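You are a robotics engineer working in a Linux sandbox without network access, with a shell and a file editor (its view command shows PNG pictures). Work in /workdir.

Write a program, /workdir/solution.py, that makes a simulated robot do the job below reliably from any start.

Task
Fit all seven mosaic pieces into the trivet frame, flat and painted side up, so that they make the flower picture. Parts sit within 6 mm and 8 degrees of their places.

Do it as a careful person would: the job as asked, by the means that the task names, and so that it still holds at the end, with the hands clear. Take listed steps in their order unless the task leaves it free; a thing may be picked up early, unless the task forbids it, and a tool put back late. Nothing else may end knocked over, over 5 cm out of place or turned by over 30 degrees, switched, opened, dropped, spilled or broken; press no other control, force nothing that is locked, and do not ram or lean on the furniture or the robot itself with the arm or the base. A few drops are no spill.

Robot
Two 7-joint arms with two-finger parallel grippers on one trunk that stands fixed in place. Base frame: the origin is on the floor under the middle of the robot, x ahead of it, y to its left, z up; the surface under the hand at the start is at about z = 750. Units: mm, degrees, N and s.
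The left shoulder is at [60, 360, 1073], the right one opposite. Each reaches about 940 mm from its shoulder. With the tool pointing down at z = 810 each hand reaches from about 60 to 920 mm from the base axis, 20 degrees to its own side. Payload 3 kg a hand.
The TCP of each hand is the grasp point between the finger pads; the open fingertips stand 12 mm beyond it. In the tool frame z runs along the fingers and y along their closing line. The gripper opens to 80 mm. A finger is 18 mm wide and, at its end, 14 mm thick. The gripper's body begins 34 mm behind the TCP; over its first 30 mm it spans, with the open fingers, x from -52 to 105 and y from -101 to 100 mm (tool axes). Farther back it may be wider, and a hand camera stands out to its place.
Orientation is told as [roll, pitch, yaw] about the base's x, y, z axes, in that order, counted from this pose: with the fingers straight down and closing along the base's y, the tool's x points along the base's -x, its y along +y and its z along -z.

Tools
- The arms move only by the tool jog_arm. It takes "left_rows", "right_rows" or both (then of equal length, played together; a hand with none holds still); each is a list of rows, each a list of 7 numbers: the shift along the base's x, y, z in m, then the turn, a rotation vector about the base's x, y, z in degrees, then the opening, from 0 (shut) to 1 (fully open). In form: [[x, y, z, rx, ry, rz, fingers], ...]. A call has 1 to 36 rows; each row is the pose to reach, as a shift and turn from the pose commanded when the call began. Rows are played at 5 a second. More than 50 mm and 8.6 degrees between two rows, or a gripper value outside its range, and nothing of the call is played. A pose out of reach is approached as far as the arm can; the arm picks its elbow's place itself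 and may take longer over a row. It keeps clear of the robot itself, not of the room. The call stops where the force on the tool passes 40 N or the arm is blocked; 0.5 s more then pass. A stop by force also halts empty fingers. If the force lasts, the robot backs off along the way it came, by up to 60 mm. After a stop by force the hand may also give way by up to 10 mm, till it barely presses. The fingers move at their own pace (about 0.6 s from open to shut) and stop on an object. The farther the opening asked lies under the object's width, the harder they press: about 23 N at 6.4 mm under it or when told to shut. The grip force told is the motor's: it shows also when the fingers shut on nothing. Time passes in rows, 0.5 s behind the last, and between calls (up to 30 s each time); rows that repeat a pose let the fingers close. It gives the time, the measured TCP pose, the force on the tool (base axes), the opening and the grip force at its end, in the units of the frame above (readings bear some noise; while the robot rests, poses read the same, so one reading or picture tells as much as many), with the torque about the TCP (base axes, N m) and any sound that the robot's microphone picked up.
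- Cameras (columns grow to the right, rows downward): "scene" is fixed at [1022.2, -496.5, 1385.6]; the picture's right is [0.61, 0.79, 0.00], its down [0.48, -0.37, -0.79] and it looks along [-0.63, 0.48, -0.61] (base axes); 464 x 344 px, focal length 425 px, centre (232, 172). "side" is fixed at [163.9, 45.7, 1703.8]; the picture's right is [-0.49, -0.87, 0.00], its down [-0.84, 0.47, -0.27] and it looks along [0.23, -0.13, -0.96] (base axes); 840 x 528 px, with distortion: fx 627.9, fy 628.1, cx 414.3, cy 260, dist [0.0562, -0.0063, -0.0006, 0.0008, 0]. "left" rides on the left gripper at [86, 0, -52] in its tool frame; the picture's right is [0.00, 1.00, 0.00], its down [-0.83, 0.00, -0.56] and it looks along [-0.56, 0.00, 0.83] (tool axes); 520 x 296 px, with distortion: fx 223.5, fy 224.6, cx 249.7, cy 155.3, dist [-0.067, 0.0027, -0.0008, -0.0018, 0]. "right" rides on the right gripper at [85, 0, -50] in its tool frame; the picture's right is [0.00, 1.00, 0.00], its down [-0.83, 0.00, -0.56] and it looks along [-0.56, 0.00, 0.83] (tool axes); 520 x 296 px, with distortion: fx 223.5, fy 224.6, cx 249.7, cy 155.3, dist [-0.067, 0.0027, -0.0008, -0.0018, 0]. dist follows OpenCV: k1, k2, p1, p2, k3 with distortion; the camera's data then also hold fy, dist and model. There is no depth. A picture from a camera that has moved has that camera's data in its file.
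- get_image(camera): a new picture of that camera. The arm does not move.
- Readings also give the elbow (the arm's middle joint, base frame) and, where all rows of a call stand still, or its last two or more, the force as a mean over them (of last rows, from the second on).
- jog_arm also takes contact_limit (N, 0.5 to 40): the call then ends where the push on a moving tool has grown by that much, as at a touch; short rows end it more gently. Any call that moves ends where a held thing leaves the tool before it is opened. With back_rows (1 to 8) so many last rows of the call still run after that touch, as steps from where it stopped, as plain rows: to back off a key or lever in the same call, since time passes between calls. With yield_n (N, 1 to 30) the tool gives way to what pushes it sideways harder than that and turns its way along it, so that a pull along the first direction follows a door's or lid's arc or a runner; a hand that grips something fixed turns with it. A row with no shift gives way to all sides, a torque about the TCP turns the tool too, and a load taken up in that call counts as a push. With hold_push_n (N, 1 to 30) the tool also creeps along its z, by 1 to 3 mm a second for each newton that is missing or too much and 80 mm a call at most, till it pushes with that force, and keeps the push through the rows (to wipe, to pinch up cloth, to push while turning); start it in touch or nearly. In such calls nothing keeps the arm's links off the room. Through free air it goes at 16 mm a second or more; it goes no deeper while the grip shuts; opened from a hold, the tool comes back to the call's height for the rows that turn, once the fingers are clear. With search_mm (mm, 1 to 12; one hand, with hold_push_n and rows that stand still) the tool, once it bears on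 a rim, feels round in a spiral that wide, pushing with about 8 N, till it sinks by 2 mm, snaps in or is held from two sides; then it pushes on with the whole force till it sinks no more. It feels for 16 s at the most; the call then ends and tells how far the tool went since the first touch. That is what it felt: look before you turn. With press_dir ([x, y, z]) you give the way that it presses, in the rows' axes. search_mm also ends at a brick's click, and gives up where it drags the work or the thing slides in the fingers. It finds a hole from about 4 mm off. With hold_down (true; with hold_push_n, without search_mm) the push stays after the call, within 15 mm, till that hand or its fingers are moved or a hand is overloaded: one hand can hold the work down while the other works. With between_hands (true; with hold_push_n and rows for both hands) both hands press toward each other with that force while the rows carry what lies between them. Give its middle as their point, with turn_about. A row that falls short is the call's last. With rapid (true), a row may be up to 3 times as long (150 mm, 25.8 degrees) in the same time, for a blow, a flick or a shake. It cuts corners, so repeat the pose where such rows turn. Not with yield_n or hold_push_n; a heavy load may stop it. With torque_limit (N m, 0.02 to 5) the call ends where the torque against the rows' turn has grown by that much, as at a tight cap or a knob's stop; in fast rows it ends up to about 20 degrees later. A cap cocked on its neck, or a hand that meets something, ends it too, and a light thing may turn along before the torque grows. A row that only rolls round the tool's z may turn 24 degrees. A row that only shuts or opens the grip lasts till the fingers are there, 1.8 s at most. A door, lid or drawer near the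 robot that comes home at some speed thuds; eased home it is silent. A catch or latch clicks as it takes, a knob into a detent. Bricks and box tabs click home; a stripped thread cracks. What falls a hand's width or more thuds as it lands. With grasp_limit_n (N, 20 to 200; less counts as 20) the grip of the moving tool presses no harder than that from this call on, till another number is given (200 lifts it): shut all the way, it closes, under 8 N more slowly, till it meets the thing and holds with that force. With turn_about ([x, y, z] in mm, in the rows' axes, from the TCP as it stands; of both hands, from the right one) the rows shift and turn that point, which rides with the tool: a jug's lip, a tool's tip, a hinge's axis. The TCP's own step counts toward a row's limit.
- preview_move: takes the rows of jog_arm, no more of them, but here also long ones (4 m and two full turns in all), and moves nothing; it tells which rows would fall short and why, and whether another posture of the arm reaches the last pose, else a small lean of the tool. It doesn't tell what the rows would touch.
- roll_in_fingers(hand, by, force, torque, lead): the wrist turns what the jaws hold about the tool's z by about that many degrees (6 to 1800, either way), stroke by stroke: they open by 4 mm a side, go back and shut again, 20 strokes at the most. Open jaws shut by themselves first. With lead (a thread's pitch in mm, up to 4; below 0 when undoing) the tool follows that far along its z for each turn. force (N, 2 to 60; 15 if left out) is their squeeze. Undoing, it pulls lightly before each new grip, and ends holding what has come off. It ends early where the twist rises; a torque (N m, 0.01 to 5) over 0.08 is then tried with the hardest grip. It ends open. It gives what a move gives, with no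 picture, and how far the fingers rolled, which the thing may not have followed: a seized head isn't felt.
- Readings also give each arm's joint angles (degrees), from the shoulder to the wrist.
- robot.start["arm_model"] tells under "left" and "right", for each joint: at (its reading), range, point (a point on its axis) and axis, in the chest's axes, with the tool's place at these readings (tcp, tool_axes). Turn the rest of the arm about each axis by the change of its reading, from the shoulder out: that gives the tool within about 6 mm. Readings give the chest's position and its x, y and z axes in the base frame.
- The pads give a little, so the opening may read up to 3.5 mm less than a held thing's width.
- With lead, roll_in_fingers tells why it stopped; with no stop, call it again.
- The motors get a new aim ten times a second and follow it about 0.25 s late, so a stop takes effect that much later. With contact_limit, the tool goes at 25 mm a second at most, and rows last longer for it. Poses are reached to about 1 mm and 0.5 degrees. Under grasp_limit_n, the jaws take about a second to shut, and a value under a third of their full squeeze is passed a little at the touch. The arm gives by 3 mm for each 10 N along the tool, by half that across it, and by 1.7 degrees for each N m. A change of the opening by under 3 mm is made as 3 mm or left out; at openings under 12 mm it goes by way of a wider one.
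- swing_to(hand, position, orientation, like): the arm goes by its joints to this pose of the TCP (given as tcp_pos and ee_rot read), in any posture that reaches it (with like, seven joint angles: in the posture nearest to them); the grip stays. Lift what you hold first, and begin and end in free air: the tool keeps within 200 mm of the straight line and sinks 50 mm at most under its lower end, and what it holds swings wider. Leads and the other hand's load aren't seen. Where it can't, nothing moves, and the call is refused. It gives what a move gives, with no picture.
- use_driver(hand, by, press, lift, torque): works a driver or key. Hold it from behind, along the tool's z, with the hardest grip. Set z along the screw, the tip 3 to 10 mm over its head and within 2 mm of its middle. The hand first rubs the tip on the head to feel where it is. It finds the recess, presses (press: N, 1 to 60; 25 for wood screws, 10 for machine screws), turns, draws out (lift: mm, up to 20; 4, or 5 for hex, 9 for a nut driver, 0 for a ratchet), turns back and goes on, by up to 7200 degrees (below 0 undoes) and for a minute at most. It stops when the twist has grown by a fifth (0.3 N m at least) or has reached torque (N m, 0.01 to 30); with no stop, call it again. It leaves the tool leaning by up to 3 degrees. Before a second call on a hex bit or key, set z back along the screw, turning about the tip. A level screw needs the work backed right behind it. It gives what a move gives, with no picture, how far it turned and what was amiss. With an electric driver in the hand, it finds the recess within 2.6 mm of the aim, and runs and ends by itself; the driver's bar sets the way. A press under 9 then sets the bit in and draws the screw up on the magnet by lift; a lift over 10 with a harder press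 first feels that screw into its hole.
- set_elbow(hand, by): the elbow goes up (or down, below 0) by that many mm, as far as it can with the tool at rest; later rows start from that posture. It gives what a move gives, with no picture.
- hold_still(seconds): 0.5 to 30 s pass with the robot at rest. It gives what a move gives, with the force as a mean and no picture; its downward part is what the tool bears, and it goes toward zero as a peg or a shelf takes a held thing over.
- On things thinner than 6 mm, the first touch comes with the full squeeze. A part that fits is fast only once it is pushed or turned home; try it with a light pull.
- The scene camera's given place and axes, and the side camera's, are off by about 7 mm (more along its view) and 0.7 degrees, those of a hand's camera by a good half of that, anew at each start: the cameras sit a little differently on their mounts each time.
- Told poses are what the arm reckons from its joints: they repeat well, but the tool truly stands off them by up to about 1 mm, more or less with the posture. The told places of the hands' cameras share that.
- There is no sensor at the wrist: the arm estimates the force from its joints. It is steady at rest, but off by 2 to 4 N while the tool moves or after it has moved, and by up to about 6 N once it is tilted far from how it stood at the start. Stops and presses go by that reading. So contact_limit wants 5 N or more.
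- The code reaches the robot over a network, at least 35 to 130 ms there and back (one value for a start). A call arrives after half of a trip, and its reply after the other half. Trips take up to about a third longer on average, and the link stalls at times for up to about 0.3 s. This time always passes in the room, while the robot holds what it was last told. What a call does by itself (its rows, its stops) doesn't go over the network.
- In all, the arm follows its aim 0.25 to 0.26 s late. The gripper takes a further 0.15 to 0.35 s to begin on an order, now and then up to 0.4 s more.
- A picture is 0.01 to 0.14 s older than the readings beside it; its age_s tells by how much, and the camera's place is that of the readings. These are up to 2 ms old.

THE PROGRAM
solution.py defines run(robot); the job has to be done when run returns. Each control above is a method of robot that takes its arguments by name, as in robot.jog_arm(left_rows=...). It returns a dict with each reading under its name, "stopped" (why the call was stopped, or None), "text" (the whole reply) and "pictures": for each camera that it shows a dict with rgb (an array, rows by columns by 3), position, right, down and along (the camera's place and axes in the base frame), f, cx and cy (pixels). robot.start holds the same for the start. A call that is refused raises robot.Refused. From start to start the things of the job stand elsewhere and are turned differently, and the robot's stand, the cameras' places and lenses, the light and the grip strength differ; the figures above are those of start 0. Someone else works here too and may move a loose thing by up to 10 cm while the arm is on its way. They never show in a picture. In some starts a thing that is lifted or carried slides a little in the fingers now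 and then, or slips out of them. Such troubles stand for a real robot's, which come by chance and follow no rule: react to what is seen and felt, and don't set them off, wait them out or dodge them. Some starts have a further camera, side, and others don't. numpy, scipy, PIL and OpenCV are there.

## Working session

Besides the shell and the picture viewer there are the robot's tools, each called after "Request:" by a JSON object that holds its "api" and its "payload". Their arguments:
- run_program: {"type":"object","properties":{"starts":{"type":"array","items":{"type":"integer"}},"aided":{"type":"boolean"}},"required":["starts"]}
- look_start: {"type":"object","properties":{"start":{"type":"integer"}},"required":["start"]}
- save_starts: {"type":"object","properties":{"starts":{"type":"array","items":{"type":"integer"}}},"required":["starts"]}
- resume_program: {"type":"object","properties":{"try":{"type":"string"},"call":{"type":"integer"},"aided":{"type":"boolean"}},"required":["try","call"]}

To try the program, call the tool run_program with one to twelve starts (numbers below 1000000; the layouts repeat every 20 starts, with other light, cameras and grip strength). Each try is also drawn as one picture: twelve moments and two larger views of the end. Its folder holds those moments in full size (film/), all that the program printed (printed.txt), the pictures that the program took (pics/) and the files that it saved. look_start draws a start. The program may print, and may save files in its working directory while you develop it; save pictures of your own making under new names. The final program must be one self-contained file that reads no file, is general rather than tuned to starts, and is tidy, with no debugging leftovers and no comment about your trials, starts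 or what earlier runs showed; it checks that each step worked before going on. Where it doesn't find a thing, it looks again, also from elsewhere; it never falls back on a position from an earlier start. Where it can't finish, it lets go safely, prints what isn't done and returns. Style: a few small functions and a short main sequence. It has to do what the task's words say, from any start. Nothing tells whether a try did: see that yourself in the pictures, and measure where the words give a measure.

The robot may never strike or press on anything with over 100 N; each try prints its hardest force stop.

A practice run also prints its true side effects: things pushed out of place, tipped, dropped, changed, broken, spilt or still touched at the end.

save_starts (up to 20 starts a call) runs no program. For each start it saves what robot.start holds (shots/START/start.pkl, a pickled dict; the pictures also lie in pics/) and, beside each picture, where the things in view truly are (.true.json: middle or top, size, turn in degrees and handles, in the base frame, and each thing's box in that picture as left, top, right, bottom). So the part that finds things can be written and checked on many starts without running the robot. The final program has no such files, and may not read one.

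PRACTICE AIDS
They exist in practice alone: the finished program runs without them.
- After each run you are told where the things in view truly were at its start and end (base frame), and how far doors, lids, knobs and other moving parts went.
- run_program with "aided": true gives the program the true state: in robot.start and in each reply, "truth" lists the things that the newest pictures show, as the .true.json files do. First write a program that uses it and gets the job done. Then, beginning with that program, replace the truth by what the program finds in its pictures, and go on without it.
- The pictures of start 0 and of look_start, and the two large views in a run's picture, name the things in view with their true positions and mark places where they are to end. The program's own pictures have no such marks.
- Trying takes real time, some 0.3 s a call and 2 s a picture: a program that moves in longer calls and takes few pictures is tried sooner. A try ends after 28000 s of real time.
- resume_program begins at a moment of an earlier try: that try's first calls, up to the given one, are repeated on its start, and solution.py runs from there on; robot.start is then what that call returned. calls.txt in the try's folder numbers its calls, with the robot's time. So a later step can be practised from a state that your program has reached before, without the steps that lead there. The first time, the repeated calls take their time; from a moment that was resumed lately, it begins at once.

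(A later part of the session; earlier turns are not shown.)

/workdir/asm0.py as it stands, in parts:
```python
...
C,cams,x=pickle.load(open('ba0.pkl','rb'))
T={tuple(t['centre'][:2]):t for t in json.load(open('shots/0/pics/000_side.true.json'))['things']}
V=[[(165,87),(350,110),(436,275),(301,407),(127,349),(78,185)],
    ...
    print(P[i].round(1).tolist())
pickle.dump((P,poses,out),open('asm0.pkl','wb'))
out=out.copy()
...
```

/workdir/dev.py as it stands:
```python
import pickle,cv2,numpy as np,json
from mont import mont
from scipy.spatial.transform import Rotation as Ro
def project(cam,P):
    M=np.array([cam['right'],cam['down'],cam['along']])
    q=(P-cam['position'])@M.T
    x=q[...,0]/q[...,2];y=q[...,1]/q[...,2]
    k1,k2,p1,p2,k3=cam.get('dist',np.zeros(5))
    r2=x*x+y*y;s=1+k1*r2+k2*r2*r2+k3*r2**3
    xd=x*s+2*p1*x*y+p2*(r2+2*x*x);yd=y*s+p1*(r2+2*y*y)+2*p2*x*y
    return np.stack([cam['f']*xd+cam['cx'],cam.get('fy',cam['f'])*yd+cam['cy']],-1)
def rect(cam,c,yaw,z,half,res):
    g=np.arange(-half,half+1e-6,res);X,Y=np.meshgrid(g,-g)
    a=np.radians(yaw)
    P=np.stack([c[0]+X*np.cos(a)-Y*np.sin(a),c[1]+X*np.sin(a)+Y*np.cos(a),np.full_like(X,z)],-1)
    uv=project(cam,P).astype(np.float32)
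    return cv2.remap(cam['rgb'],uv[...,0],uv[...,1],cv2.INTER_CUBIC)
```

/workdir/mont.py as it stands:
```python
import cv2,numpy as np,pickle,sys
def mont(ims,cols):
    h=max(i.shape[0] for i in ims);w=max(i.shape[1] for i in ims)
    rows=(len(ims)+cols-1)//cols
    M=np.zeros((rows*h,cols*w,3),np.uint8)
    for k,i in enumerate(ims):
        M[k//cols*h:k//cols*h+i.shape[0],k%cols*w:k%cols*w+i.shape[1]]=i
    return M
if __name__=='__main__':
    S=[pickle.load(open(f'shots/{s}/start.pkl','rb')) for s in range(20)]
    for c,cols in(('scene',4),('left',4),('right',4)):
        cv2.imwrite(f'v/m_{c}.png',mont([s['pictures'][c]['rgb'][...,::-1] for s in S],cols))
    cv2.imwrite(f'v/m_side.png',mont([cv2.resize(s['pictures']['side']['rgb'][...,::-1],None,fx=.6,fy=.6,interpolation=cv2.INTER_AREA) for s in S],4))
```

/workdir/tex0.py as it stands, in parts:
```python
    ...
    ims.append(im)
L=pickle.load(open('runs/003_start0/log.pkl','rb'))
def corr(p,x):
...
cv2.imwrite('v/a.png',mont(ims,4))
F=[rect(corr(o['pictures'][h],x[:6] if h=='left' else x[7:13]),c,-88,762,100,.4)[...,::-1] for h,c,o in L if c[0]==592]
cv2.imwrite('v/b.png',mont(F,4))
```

```bash
cd /workdir; cat > fitmodel.py <<'E'
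"""Offline: fit outlines and paint to all close-ups."""
from dev import *
from scipy.optimize import least_squares
from scipy.sparse import lil_matrix
import sys
WHITE,BLUE,PALE,YELLOW,ORANGE,GREEN,DARK=[np.array(c,float) for c in[(220,222,215),(35,68,165),(135,178,228),(208,162,15),(190,82,35),(52,122,68),(105,80,60)]]
P0,_,_=pickle.load(open('asm0.pkl','rb'))
th0=dict(outl=np.concatenate(P0).ravel(),band=[61.8,59.2,56.6,55.5],c=[11,14.6,80,11.6,4.8],pet=[6,39.8,9.2],pale=[12,32,3.3],oran=[26.5,41,2.1],shape=[1.2,1.0],
 leaves=[-8.75,-23.1,-37.9,-17.5,5.8,-8,-23.5,15.9,-42.3,5.8,-27.3,-39.8,-39.6,-21.6,5.5,-27,-40,-4.6,-44.3,5.8],
 stem=[5,3.1,-2.5,-15,-13.1,-29,-30.3,-42.5,-49.4,-49.4,1.2],dots=[-43.9,44.3,-46.5,26.9,46.8,-26.6,45.4,-42.6,30.8,-46.6,3.7,2.9])
def pack(t): return np.concatenate([np.ravel(v) for v in t.values()]).astype(float)
def unpack(x):
    o={};i=0
    for k,v in th0.items(): n=np.size(v);o[k]=x[i:i+n];i+=n
    return o
def leaf(a,b,w,sh):
    t=np.linspace(0,1,21);h=w*np.abs(np.sin(np.pi*t**sh[0]))**sh[1];d=np.subtract(b,a);n=np.array([-d[1],d[0]])/np.hypot(*d)
    m=a+t[:,None]*d
    return np.r_[m-h[:,None]*n,(m+h[:,None]*n)[-2:0:-1]]
def disc(c,r):
    a=np.linspace(0,2*np.pi,32,endpoint=False);return c+r*np.c_[np.cos(a),np.sin(a)]
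sq=np.array([(-1,-1),(1,-1),(1,1),(-1,1.)])
def shapes(t):
    S=[(sq*h,c) for h,c in zip(t['band'],(BLUE,WHITE,YELLOW,WHITE))]
    st=t['stem'][:-1].reshape(-1,2)
    for a,b in zip(st,st[1:]):
        n=(b-a)[::-1]*[-1,1]/np.hypot(*(b-a))*t['stem'][-1];S.append((np.array([a-n,b-n,b+n,a+n]),GREEN))
    for l in t['leaves'].reshape(-1,5): S.append((leaf(l[:2],l[2:4],l[4],t['shape']),GREEN))
    c=t['c'][:2]
    for key,col,off in(('pet',BLUE,0),('pale',PALE,0),('oran',ORANGE,22.5)):
        for k in range(8):
            a=np.radians(t['c'][2]+off+45*k);u=np.array([np.cos(a),np.sin(a)]);r0,r1,w=t[key]
            S.append((leaf(c+r0*u,c+r1*u,w,t['shape']),col))
    S+=[(disc(c,t['c'][3]),YELLOW),(disc(c,t['c'][4]),ORANGE)]
    for d in t['dots'][:10].reshape(-1,2): S+=[(disc(d,t['dots'][10]),BLUE),(disc(d,t['dots'][11]),YELLOW)]
    return S
def outlines(t): return np.split(t['outl'].reshape(-1,2),np.cumsum([len(p) for p in P0])[:-1])
def canvas(S):
    im=np.zeros((1400,1400,3),np.uint8);im[:]=WHITE
    for p,c in S: cv2.fillPoly(im,[np.round((p+70)*160).astype(np.int32)],c.tolist(),cv2.LINE_8,4)
    return im
def allverts(t):
    polys=[p for p,c in shapes(t)]+outlines(t);return polys,np.concatenate(polys)
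def samples(t):
    """per piece: (i0,i1,frac,normal,colour step,is_outline)"""
    polys,Vv=allverts(t);im=canvas(shapes(t)).astype(float);col=lambda p:im[tuple(np.clip(np.round((p+70)*10).astype(int),0,1399).T[::-1])]
    rows=[];o=0
    for pi,p in enumerate(polys):
        L=np.linalg.norm(np.roll(p,-1,0)-p,axis=1);cum=np.r_[0,np.cumsum(L)]
        s=np.arange(.6,cum[-1],1.2);k=np.searchsorted(cum,s)-1
        rows.append(np.c_[o+k,o+(k+1)%len(p),(s-cum[k])/L[k],np.full(len(k),pi-len(polys)+7)]);o+=len(p)
    R=np.concatenate(rows);i0,i1,fr,own=R[:,0].astype(int),R[:,1].astype(int),R[:,2],R[:,3]
    d=Vv[i1]-Vv[i0];p=Vv[i0]+fr[:,None]*d;n=np.c_[-d[:,1],d[:,0]]/np.linalg.norm(d,axis=1)[:,None]
    out=[]
    for k,O in enumerate(outlines(t)):
        dist=np.array([cv2.pointPolygonTest(O.astype(np.float32),tuple(q),True) for q in p])
        a,b=col(p+.35*n),col(p-.35*n);iso=own==k
        a[iso]=DARK
        clean=(np.abs(col(p-1.5*n)-b).sum(1)<1)&(iso|(np.abs(col(p+1.5*n)-a).sum(1)<1))
        cv=np.min(np.linalg.norm(p[:,None]-O,axis=2),1)>2
        m=(np.linalg.norm(a-b,axis=1)>60)&((own<0)&(dist>1.5)|iso&cv)&(clean|(own<0)&(np.abs(p).max(1)>55)&(np.abs(p).max(1)<57))
        out.append((i0[m],i1[m],fr[m],n[m],(a-b)[m],iso[m]))
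    return out
def corr(p,x):
    M=np.array([p['right'],p['down'],p['along']]);q=dict(p)
    q['position']=p['position']+x[:3]@M
    q['right'],q['down'],q['along']=Ro.from_rotvec(x[3:6],degrees=True).as_matrix()@M
    return q
def world(p,q):
    c,s=np.cos(q[2]),np.sin(q[2]);return np.c_[p@np.array([[c,s],[-s,c]])+q[:2],np.full(len(p),762.)]
def match(cam,W,W2,W3,step,R):
    uv=project(cam,W);t=project(cam,W2)-uv;n=np.c_[-t[:,1],t[:,0]];n/=np.linalg.norm(n,axis=1)[:,None]
    n*=np.sign(((project(cam,W3)-uv)*n).sum(1))[:,None]
    s=np.arange(-R-1,R+1.01,.5);q=(uv[:,None]+s[None,:,None]*n[:,None]).astype(np.float32)
    I=cv2.remap(cam['f32'],q[...,0],q[...,1],cv2.INTER_LINEAR)
    g=np.einsum('nsc,nc->ns',I[:,2:]-I[:,:-2],step/np.linalg.norm(step,axis=1)[:,None])
    k=1+np.argmax(g[:,1:-1],1);i=np.arange(len(k));a,b,c=g[i,k-1],g[i,k],g[i,k+1]
    ok=(b>a)&(b>c)&(b>15)&(uv[:,1]>3)&(uv[:,1]<205)&(uv[:,0]>3)&(uv[:,0]<516)
    off=s[1:-1][k]+.25*(a-c)/np.minimum(a-2*b+c,-1e-6)
    return uv+off[:,None]*n,n,ok
if __name__=='__main__':
    sizes=[(64,57),(50,56),(76,42),(44,76),(68,42),(44,76),(53,57)]
    views=[];keys={};q0=[];camk={}
    def add(s,h,t,pic,k):
        if (s,k) not in keys:
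            keys[s,k]=len(q0);O=P0[k];ce=(O.min(0)+O.max(0))/2;a=np.radians(t['yaw'])
            q0.append([*(t['centre'][:2]-np.array([[np.cos(a),-np.sin(a)],[np.sin(a),np.cos(a)]])@ce),a])
        pic['f32']=cv2.GaussianBlur(pic['rgb'].astype(np.float32),(0,0),.6)
        views.append((camk.setdefault((s,h),len(camk)),keys[s,k],k,pic))
    def ident(s,t):
        seen={}
        for c in('scene','side'):
            L=[u for u in json.load(open(f'shots/{s}/pics/000_{c}.true.json'))['things'] if 'mosaic' in u['name']]
            if len(L)==7: return [0,1,4,5,6,2,3][[u['centre'] for u in L].index(t['centre'])]
    T={tuple(t['centre'][:2]):t for t in json.load(open('shots/0/pics/000_side.true.json'))['things']}
    for h,c,o in pickle.load(open('runs/003_start0/log.pkl','rb')):
        t=T[tuple(c[:2])]
        if 'mosaic' in t['name']: add(0,h,t,o['pictures'][h],ident(0,t))
    for s in(4,16):
        for h,t,o,r in pickle.load(open(f'runs/005_start{s}/log.pkl','rb'))[1]:
            if 'mosaic' in t['name'] and h=='left': add(s,h,t,o['pictures'][h],ident(s,t))
    x=pickle.load(open('ba0.pkl','rb'))[2]
    C=np.zeros((len(camk),6));C[camk[0,'left']]=x[:6];C[camk[0,'right']]=x[7:13]
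    th=pack(th0);nt=len(th);nq=len(q0);nv=len(views)
    X=np.r_[th,C.ravel(),np.ravel(q0),np.zeros(7*nv)]
    def split(X): 
        a,b,c,d=np.split(X,np.cumsum([nt,C.size,3*nq]));return a,b.reshape(-1,6),c.reshape(-1,3),d.reshape(-1,7)
    for it,(R,freem) in enumerate([(12,0),(8,0),(6,0),(4,0),(3,0),(2.5,1),(2,1),(1.5,1),(1.5,1)]):
        th,Cx,Q,Vx=split(X);t=unpack(th);S=samples(t);Vv=allverts(t)[1];M=[]
        for (ci,qi,k,pic),v in zip(views,Vx):
            i0,i1,fr,n,step,iso=S[k];p=Vv[i0]+fr[:,None]*(Vv[i1]-Vv[i0]);cam=corr(corr(pic,Cx[ci]),v)
            uv,nn,ok=match(cam,world(p,Q[qi]),world(p+.1*n[:,::-1]*[1,-1],Q[qi]),world(p+.1*n,Q[qi]),step,R)
            if R>3: ok&=iso|(np.abs(p).max(1)<54)
            M.append((i0[ok],i1[ok],fr[ok],uv[ok],nn[ok],np.sign(step.sum(1))[ok],iso[ok]))
        def f(X,parts=False):
            th,Cx,Q,Vx=split(X);Vv=allverts(unpack(th))[1];r=[]
            for (ci,qi,k,pic),v,(i0,i1,fr,uv,nn,sg,iso) in zip(views,Vx,M):
                p=Vv[i0]+fr[:,None]*(Vv[i1]-Vv[i0])
                r.append(((project(corr(corr(pic,Cx[ci]),v),world(p,Q[qi]))-uv)*nn).sum(1)-sg*v[6])
            if parts: return r
            return np.concatenate(r+[(Vx/[.3,.3,.3,.1,.1,.1,.3]).ravel()*.5,(th-pack(th0))*(.05 if freem else 100)])
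        sp=lil_matrix((len(f(X)),len(X)),dtype=int);o=0
        for j,((ci,qi,k,pic),m) in enumerate(zip(views,M)):
            n=len(m[0]);sp[o:o+n,:nt]=1;sp[o:o+n,nt+6*ci:nt+6*ci+6]=1;b=nt+C.size;sp[o:o+n,b+3*qi:b+3*qi+3]=1;b+=3*nq;sp[o:o+n,b+7*j:b+7*j+7]=1;o+=n
        for j in range(7*nv): sp[o+j,b+j]=1
        for j in range(nt): sp[o+7*nv+j,j]=1
        from scipy.optimize._numdiff import approx_derivative,group_columns
        from scipy.sparse import diags
        nd=o;grp=group_columns(sp.tocsr())
        for _ in range(3):
            r=f(X);J=approx_derivative(f,X,method='2-point',abs_step=1e-4,sparsity=(sp.tocsr(),grp));w=np.ones(len(r));w[:nd]=1/(1+(r[:nd]/(R/4))**2)
            H=(J.T@diags(w)@J).toarray();X=X-np.linalg.solve(H+1e-6*np.eye(len(X)),J.T@(w*r))
        r=f(X,True);print(it,np.median(np.abs(np.concatenate(r))),len(np.concatenate(r)),flush=True)
    th,Cx,Q,Vx=split(X);t=unpack(th);np.set_printoptions(suppress=True,linewidth=200)
    for k,v in t.items():
        if k!='outl': print(k,v.round(2).tolist())
    for O in outlines(t): print(O.round(2).tolist(),np.ptp(O,axis=0).round(1))
    print(camk,Cx.round(2));print(Vx.std(0).round(2));print('bias',[(v[0],round(b,2)) for v,b in zip(views,Vx[:,6].tolist())])
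    print([round(float(np.median(np.abs(a))),2) for a in r])
    pickle.dump((t,camk,Cx),open('model1.pkl','wb'))
    im=canvas(shapes(t))
    for O in outlines(t): cv2.polylines(im,[np.round((O+70)*10).astype(np.int32)],True,(0,0,0))
    cv2.imwrite('v/a.png',cv2.resize(im[::-1,:,::-1],None,fx=.6,fy=.6,interpolation=cv2.INTER_AREA))
E
time python3 fitmodel.py
```

```text
0 0.24126768263493237 10599
1 0.1727526054659984 10741
2 0.1630630630372518 10944
3 0.16291610110953486 10998
4 0.1552850319995309 21050
5 0.11502363643257031 21069
6 0.1026461579056997 20851
7 0.10147955669477166 20931
8 0.10235743423264385 21089
band [61.78, 59.08, 56.66, 55.36]
c [10.63, 14.64, 80.0, 11.37, 4.7]
pet [6.77, 39.83, 9.24]
pale [11.74, 32.1, 2.99]
oran [26.46, 41.2, 2.09]
shape [1.29, 0.99]
leaves [-7.6, -22.71, -38.06, -17.31, 5.88, -7.75, -22.67, 15.55, -42.15, 5.96, -26.59, -39.8, -39.56, -21.49, 5.85, -26.31, -40.09, -4.55, -44.46, 5.87]
stem [5.63, 4.39, -2.66, -14.55, -13.16, -29.12, -30.52, -42.4, -49.18, -49.18, 1.11]
dots [-43.9, 44.3, -46.5, 26.9, 46.8, -26.6, 45.4, -42.6, 30.8, -46.6, 3.7, 2.9]
[[-13.53, 25.16], [19.48, 21.55], [35.05, -7.52], [11.49, -31.43], [-19.38, -21.41], [-28.75, 7.97]] [63.8 56.6]
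[[-65.46, 65.5], [-23.98, 65.53], [-15.05, 27.12], [-30.05, 9.15], [-65.49, 12.98]] [50.4 56.4]
[[-59.4, -65.53], [-19.84, -23.58], [10.74, -33.94], [16.46, -65.54]] [75.9 42. ]
[[-65.52, 11.03], [-30.31, 7.37], [-21.55, -22.62], [-62.57, -65.98], [-65.56, -66.19]] [44.  77.2]
[[-21.92, 65.41], [45.49, 65.46], [19.48, 23.37], [-13.19, 27.51]] [67.4 42.1]
[[47.8, 65.49], [65.44, 65.42], [65.43, -10.35], [37.31, -7.04], [21.31, 22.24]] [44.1 75.8]
[[36.86, -8.89], [65.44, -12.36], [65.45, -65.39], [18.39, -65.42], [12.48, -33.19]] [53.  56.5]
{(0, 'right'): 0, (0, 'left'): 1, (4, 'left'): 2, (16, 'left'): 3} [[  0.04   1.73 -13.13   0.2    0.01   0.21]
 [  0.63  -2.57   2.66  -0.15  -0.28  -0.26]
 [  0.2   -0.05  -5.34   0.54  -0.34   0.11]
 [  0.34  -0.76  -6.28   0.19   0.04   0.02]]
[0.07 0.09 0.11 0.03 0.02 0.02 0.06]
bias [(0, 0.17), (0, 0.11), (0, 0.15), (0, 0.15), (0, -0.0), (0, -0.02), (0, -0.01), (0, -0.03), (0, 0.02), (0, -0.03), (0, 0.07), (0, -0.03), (0, 0.0), (0, -0.01), (0, 0.01), (0, 0.01), (1, -0.05), (1, -0.09), (1, -0.06), (1, -0.06), (1, -0.04), (1, -0.08), (1, -0.03), (1, -0.1), (1, -0.07), (1, -0.05), (1, -0.06), (1, -0.1), (2, 0.0), (2, -0.08), (2, -0.04), (2, -0.08), (2, -0.05), (2, -0.04), (2, 0.0), (2, -0.08), (2, -0.04), (3, 0.01), (3, -0.02), (3, -0.04), (3, 0.05), (3, 0.01), (3, -0.06), (3, -0.03), (3, -0.07), (3, -0.07)]
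[0.09, 0.1, 0.11, 0.13, 0.16, 0.11, 0.14, 0.13, 0.15, 0.14, 0.09, 0.13, 0.14, 0.1, 0.11, 0.11, 0.08, 0.1, 0.11, 0.11, 0.11, 0.1, 0.13, 0.11, 0.09, 0.09, 0.11, 0.1, 0.09, 0.09, 0.09, 0.09, 0.11, 0.09, 0.08, 0.07, 0.09, 0.1, 0.09, 0.12, 0.09, 0.09, 0.09, 0.07, 0.09, 0.1]
real	1m11.668s
user	1m5.596s
sys	0m6.098s
```

```bash
cd /workdir; cat > solution.py <<'E'
import numpy as np
from scipy.spatial.transform import Rotation as Ro
def run(robot):
    st={'o':robot.start}
    def mv(h,p,yaw,g=0,hold=0,step=40,**kw):
        o=st['o'];d=np.array(p,float)-o[h+'_tcp_pos'];rv=(Ro.from_euler('z',yaw,degrees=True)*Ro.from_euler('xyz',o[h+'_ee_rot'],degrees=True).inv()).as_rotvec(degrees=True)
        n=int(max(1,np.ceil(np.linalg.norm(d)/step),np.ceil(np.linalg.norm(rv)/8)))
        rows=[[*(d*k/n/1000),*(rv*k/n),g] for k in range(1,n+1)];rows+=rows[-1:]*hold
        o=st['o']=robot.jog_arm(**{h+'_rows':rows},**kw)
        return f"{(o[h+'_tcp_pos']-np.array(p)).round(1)}{(o[h+'_ee_rot']-np.array([0,0,yaw])).round(1)}"
    np.set_printoptions(suppress=True)
    mv('left',[380,430,1060],0)
    for p,yaw,hold in(([600,-100,800],40,0),([800,-100,800],-60,0),([650,30,800],100,2),([790,-70,800],0,2)):
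        print(p,'hold',hold,*[mv('right',p,yaw,hold=hold) for k in range(4)])
        p=np.array(p,float)
        print('  step',*[mv('right',p+d,yaw,hold=hold) for d in([.5,0,0],[.5,0,0],[0,.5,0],[0,.5,0])])
        print('  down',*[mv('right',p+[0,.5,d],yaw,hold=hold,step=3,contact_limit=7) for d in(-9,-9,-14,0,-14)])
        mv('right',p,yaw)
    for p in([720,-170],[760,-220],[650,-20]):
        mv('right',[*p,800],0);print('touch',mv('right',[*p,755],0,step=3,contact_limit=6),st['o']['right_tcp_pos'],st['o']['right_contact_force']);mv('right',[*p,800],0)
    mv('right',[380,-430,1060],0)
    for p in([650,-20],[640,270],[750,200]):
        mv('left',[*p,800],0);print('touch',mv('left',[*p,755],0,step=3,contact_limit=6),st['o']['left_tcp_pos'],st['o']['left_contact_force']);mv('left',[*p,800],0)
E
```

```text
(no output)
```

Request:
{"api": "run_program", "payload": {"starts": [29]}}

```text
start 29: the program ran to its end; ended at 124 s after 76 calls; force stops 0; side effects: none; picture: runs/006_start29/film.png
truly, at the start (base frame, mm): trivet frame middle [819.0, -85.0, 756.0], turned 106.0 degrees; mosaic piece middle [670.0, -339.0, 756.0], turned 113.0 degrees; mosaic piece middle [666.0, -215.0, 756.0], turned 0.0 degrees; mosaic piece middle [684.0, 186.0, 756.0], turned -7.0 degrees; mosaic piece middle [617.0, 92.0, 756.0], turned 168.0 degrees; mosaic piece middle [693.0, 80.0, 756.0], turned 171.0 degrees; mosaic piece middle [775.0, -309.0, 756.0], turned 89.0 degrees; mosaic piece middle [646.0, -94.0, 756.0], turned -140.0 degrees; new tea light middle [930.0, 60.0, 761.0], turned -90.0 degrees; new tea light middle [942.0, 115.0, 761.0], turned -90.0 degrees
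truly, at the end (base frame, mm): trivet frame middle [819.0, -85.0, 756.0], turned 106.0 degrees; mosaic piece middle [670.0, -339.0, 756.0], turned 113.0 degrees; mosaic piece middle [666.0, -215.0, 756.0], turned 0.0 degrees; mosaic piece middle [684.0, 186.0, 756.0], turned -7.0 degrees; mosaic piece middle [617.0, 92.0, 756.0], turned 168.0 degrees; mosaic piece middle [693.0, 80.0, 756.0], turned 171.0 degrees; mosaic piece middle [775.0, -309.0, 756.0], turned 89.0 degrees; mosaic piece middle [646.0, -94.0, 756.0], turned -140.0 degrees; new tea light middle [942.0, 115.0, 761.0], turned -90.0 degrees; new tea light middle [930.0, 60.0, 761.0], turned -90.0 degrees; candle snuffer middle [1048.0, 161.0, 759.0], turned -90.0 degrees; amber candle holder middle [1000.0, 0.0, 767.0], turned -90.0 degrees; lighter trigger middle [1159.0, 155.0, 760.0], slid to -0.0 (shut 0.0, open 8.0); candle lighter middle [1165.0, 145.0, 760.0], turned -90.0 degrees
truly, parts that move: lighter trigger slides from 0 (shut) to 8 (open) mm: -0 at the start, -0 to -0 on the way, -0 at the end; pink booklet cover turns from 0 (shut) to 178 (open) degrees: -0 at the start, -0 to -0 on the way, -0 at the end
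[600, -100, 800] hold 0 [ 0.1 -0.3 -0.3][0.  0.2 0.1] [ 0.  -0.3 -0.3][ 0.   0.  -0.1] [-0.4  0.6  0.9][-0.1  0.  -0.1] [-0.1 -0.4 -0.2][ 0.   0.1 -0.1]
  step [ 0.4  0.  -0.2][ 0.   0.1 -0.1] [ 0.3 -0.1 -0.2][-0.2 -0.4  0.4] [-0.5  0.2 -0.4][ 0.4 -0.1 -0.1] [-0.4  0.1  1. ][-0.1  0.  -0.1]
  down [0.3 0.1 0.1][ 0.   0.1 -0.1] [0.2 0.2 0.1][ 0.   0.  -0.1] [-0.5 -0.5 -0.2][0.  0.  0.4] [ 0.1  0.2 -0.3][ 0.   0.1 -0.1] [ 0.3 -0.3  0. ][ 0.   0.1 -0.1]
[800, -100, 800] hold 0 [-0.2  0.   0.1][-0.3  0.   0. ] [-0.2 -0.1  0.3][ 0.3 -0.1  0.2] [-0.3 -0.2 -0.2][ 0.2 -0.1  0.2] [0.8 0.6 0.5][-0.3 -0.1 -0.3]
  step [-0.1  0.5 -0.3][ 0.  -0.1  0.1] [-0.3 -0.8 -0.5][ 0.  -0.1  0. ] [-0.2  0.   1. ][0.1 0.4 0. ] [ 0.6  0.3 -0.7][ 0.  -0.1  0. ]
  down [-0.3 -0.2 -0.1][ 0.  -0.1  0. ] [-0.3 -0.2  0. ][ 0.  -0.1  0. ] [-0.1  0.   0.2][ 0.  -0.1  0. ] [ 0.3 -0.2  0.1][0.1 0.4 0. ] [ 0.2  0.6 -0.5][-0.1 -0.1  0. ]
[650, 30, 800] hold 2 [-0.3 -0.5  0.5][-0.1  0.2 -0.2] [-0.1  0.1 -0.2][ 0.  -0.3  0.3] [-0.1  0.2 -0.2][-0.1  0.2 -0.2] [-0.1  0.2 -0.2][-0.1  0.2 -0.2]
  step [ 0.6 -0.4  0.1][ 0.5 -0.2  0.3] [-0.1  0.2  0.2][-0.1  0.  -0.1] [ 0.3 -0.3  0.1][-0.1  0.  -0.1] [0.  0.7 0. ][-0.1  0.  -0.1]
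  down [-0.4 -0.7 -0.2][0.  0.  0.4] [0.1 0.5 0. ][ 0.   0.  -0.1] [ 0.5 -0.3  0.4][ 0.   0.  -0.1] [-0.5 -0.1 -0.7][ 0.   0.  -0.1] [-0.2  0.1  0.4][ 0.   0.  -0.1]
[790, -70, 800] hold 2 [-0.3 -0.4  0.6][ 0.5 -0.1 -0.2] [0.5 0.8 0. ][-0.2  0.1 -0.2] [-0.1 -0.4  0. ][-0.2  0.1  0.3] [-0.6  0.1 -0.3][-0.1 -0.1 -0.1]
  step [ 0.4 -0.2 -0.3][-0.1 -0.1 -0.1] [ 0.2 -0.4  0.8][ 0.4  0.1 -0.1] [ 0.2  0.4 -0.6][-0.1 -0.1  0.4] [-0.7  0.   0.6][-0.1 -0.1 -0.1]
  down [ 0.2  0.1 -0.2][-0.1 -0.1 -0.1] [ 0.5 -0.4  0.1][0.1 0.3 0. ] [-0.1  0.8  0.3][0.1 0.3 0. ] [-0.5 -0.6 -0.7][-0.2 -0.3  0. ] [ 0.5  0.2 -0.1][ 0.3 -0.1  0. ]
touch [ 0.3 -0.1  7.6][0.2 0.  0. ] [720.3, -170.1, 762.6] [0.6, 0.4, -1.1]
touch [-0.2  0.   7.4][0.  0.  0.1] [759.8, -220.0, 762.4] [1.0, -1.0, 1.4]
touch [0.2 0.4 7.4][ 0.  -0.2 -0.1] [650.2, -19.6, 762.4] [0.7, -0.1, 0.8]
touch [0.7 0.5 7.7][-0.1 -0.1 -0.1] [650.7, -19.5, 762.7] [2.8, -3.2, 0.3]
touch [ 0.  -0.6  7.7][-0.1  0.  -0.1] [640.0, 269.4, 762.7] [1.9, -1.4, -1.5]
touch [ 0.2 -0.4  7.6][-0.1  0.  -0.1] [750.2, 199.6, 762.6] [1.1, -0.4, -0.8]
```

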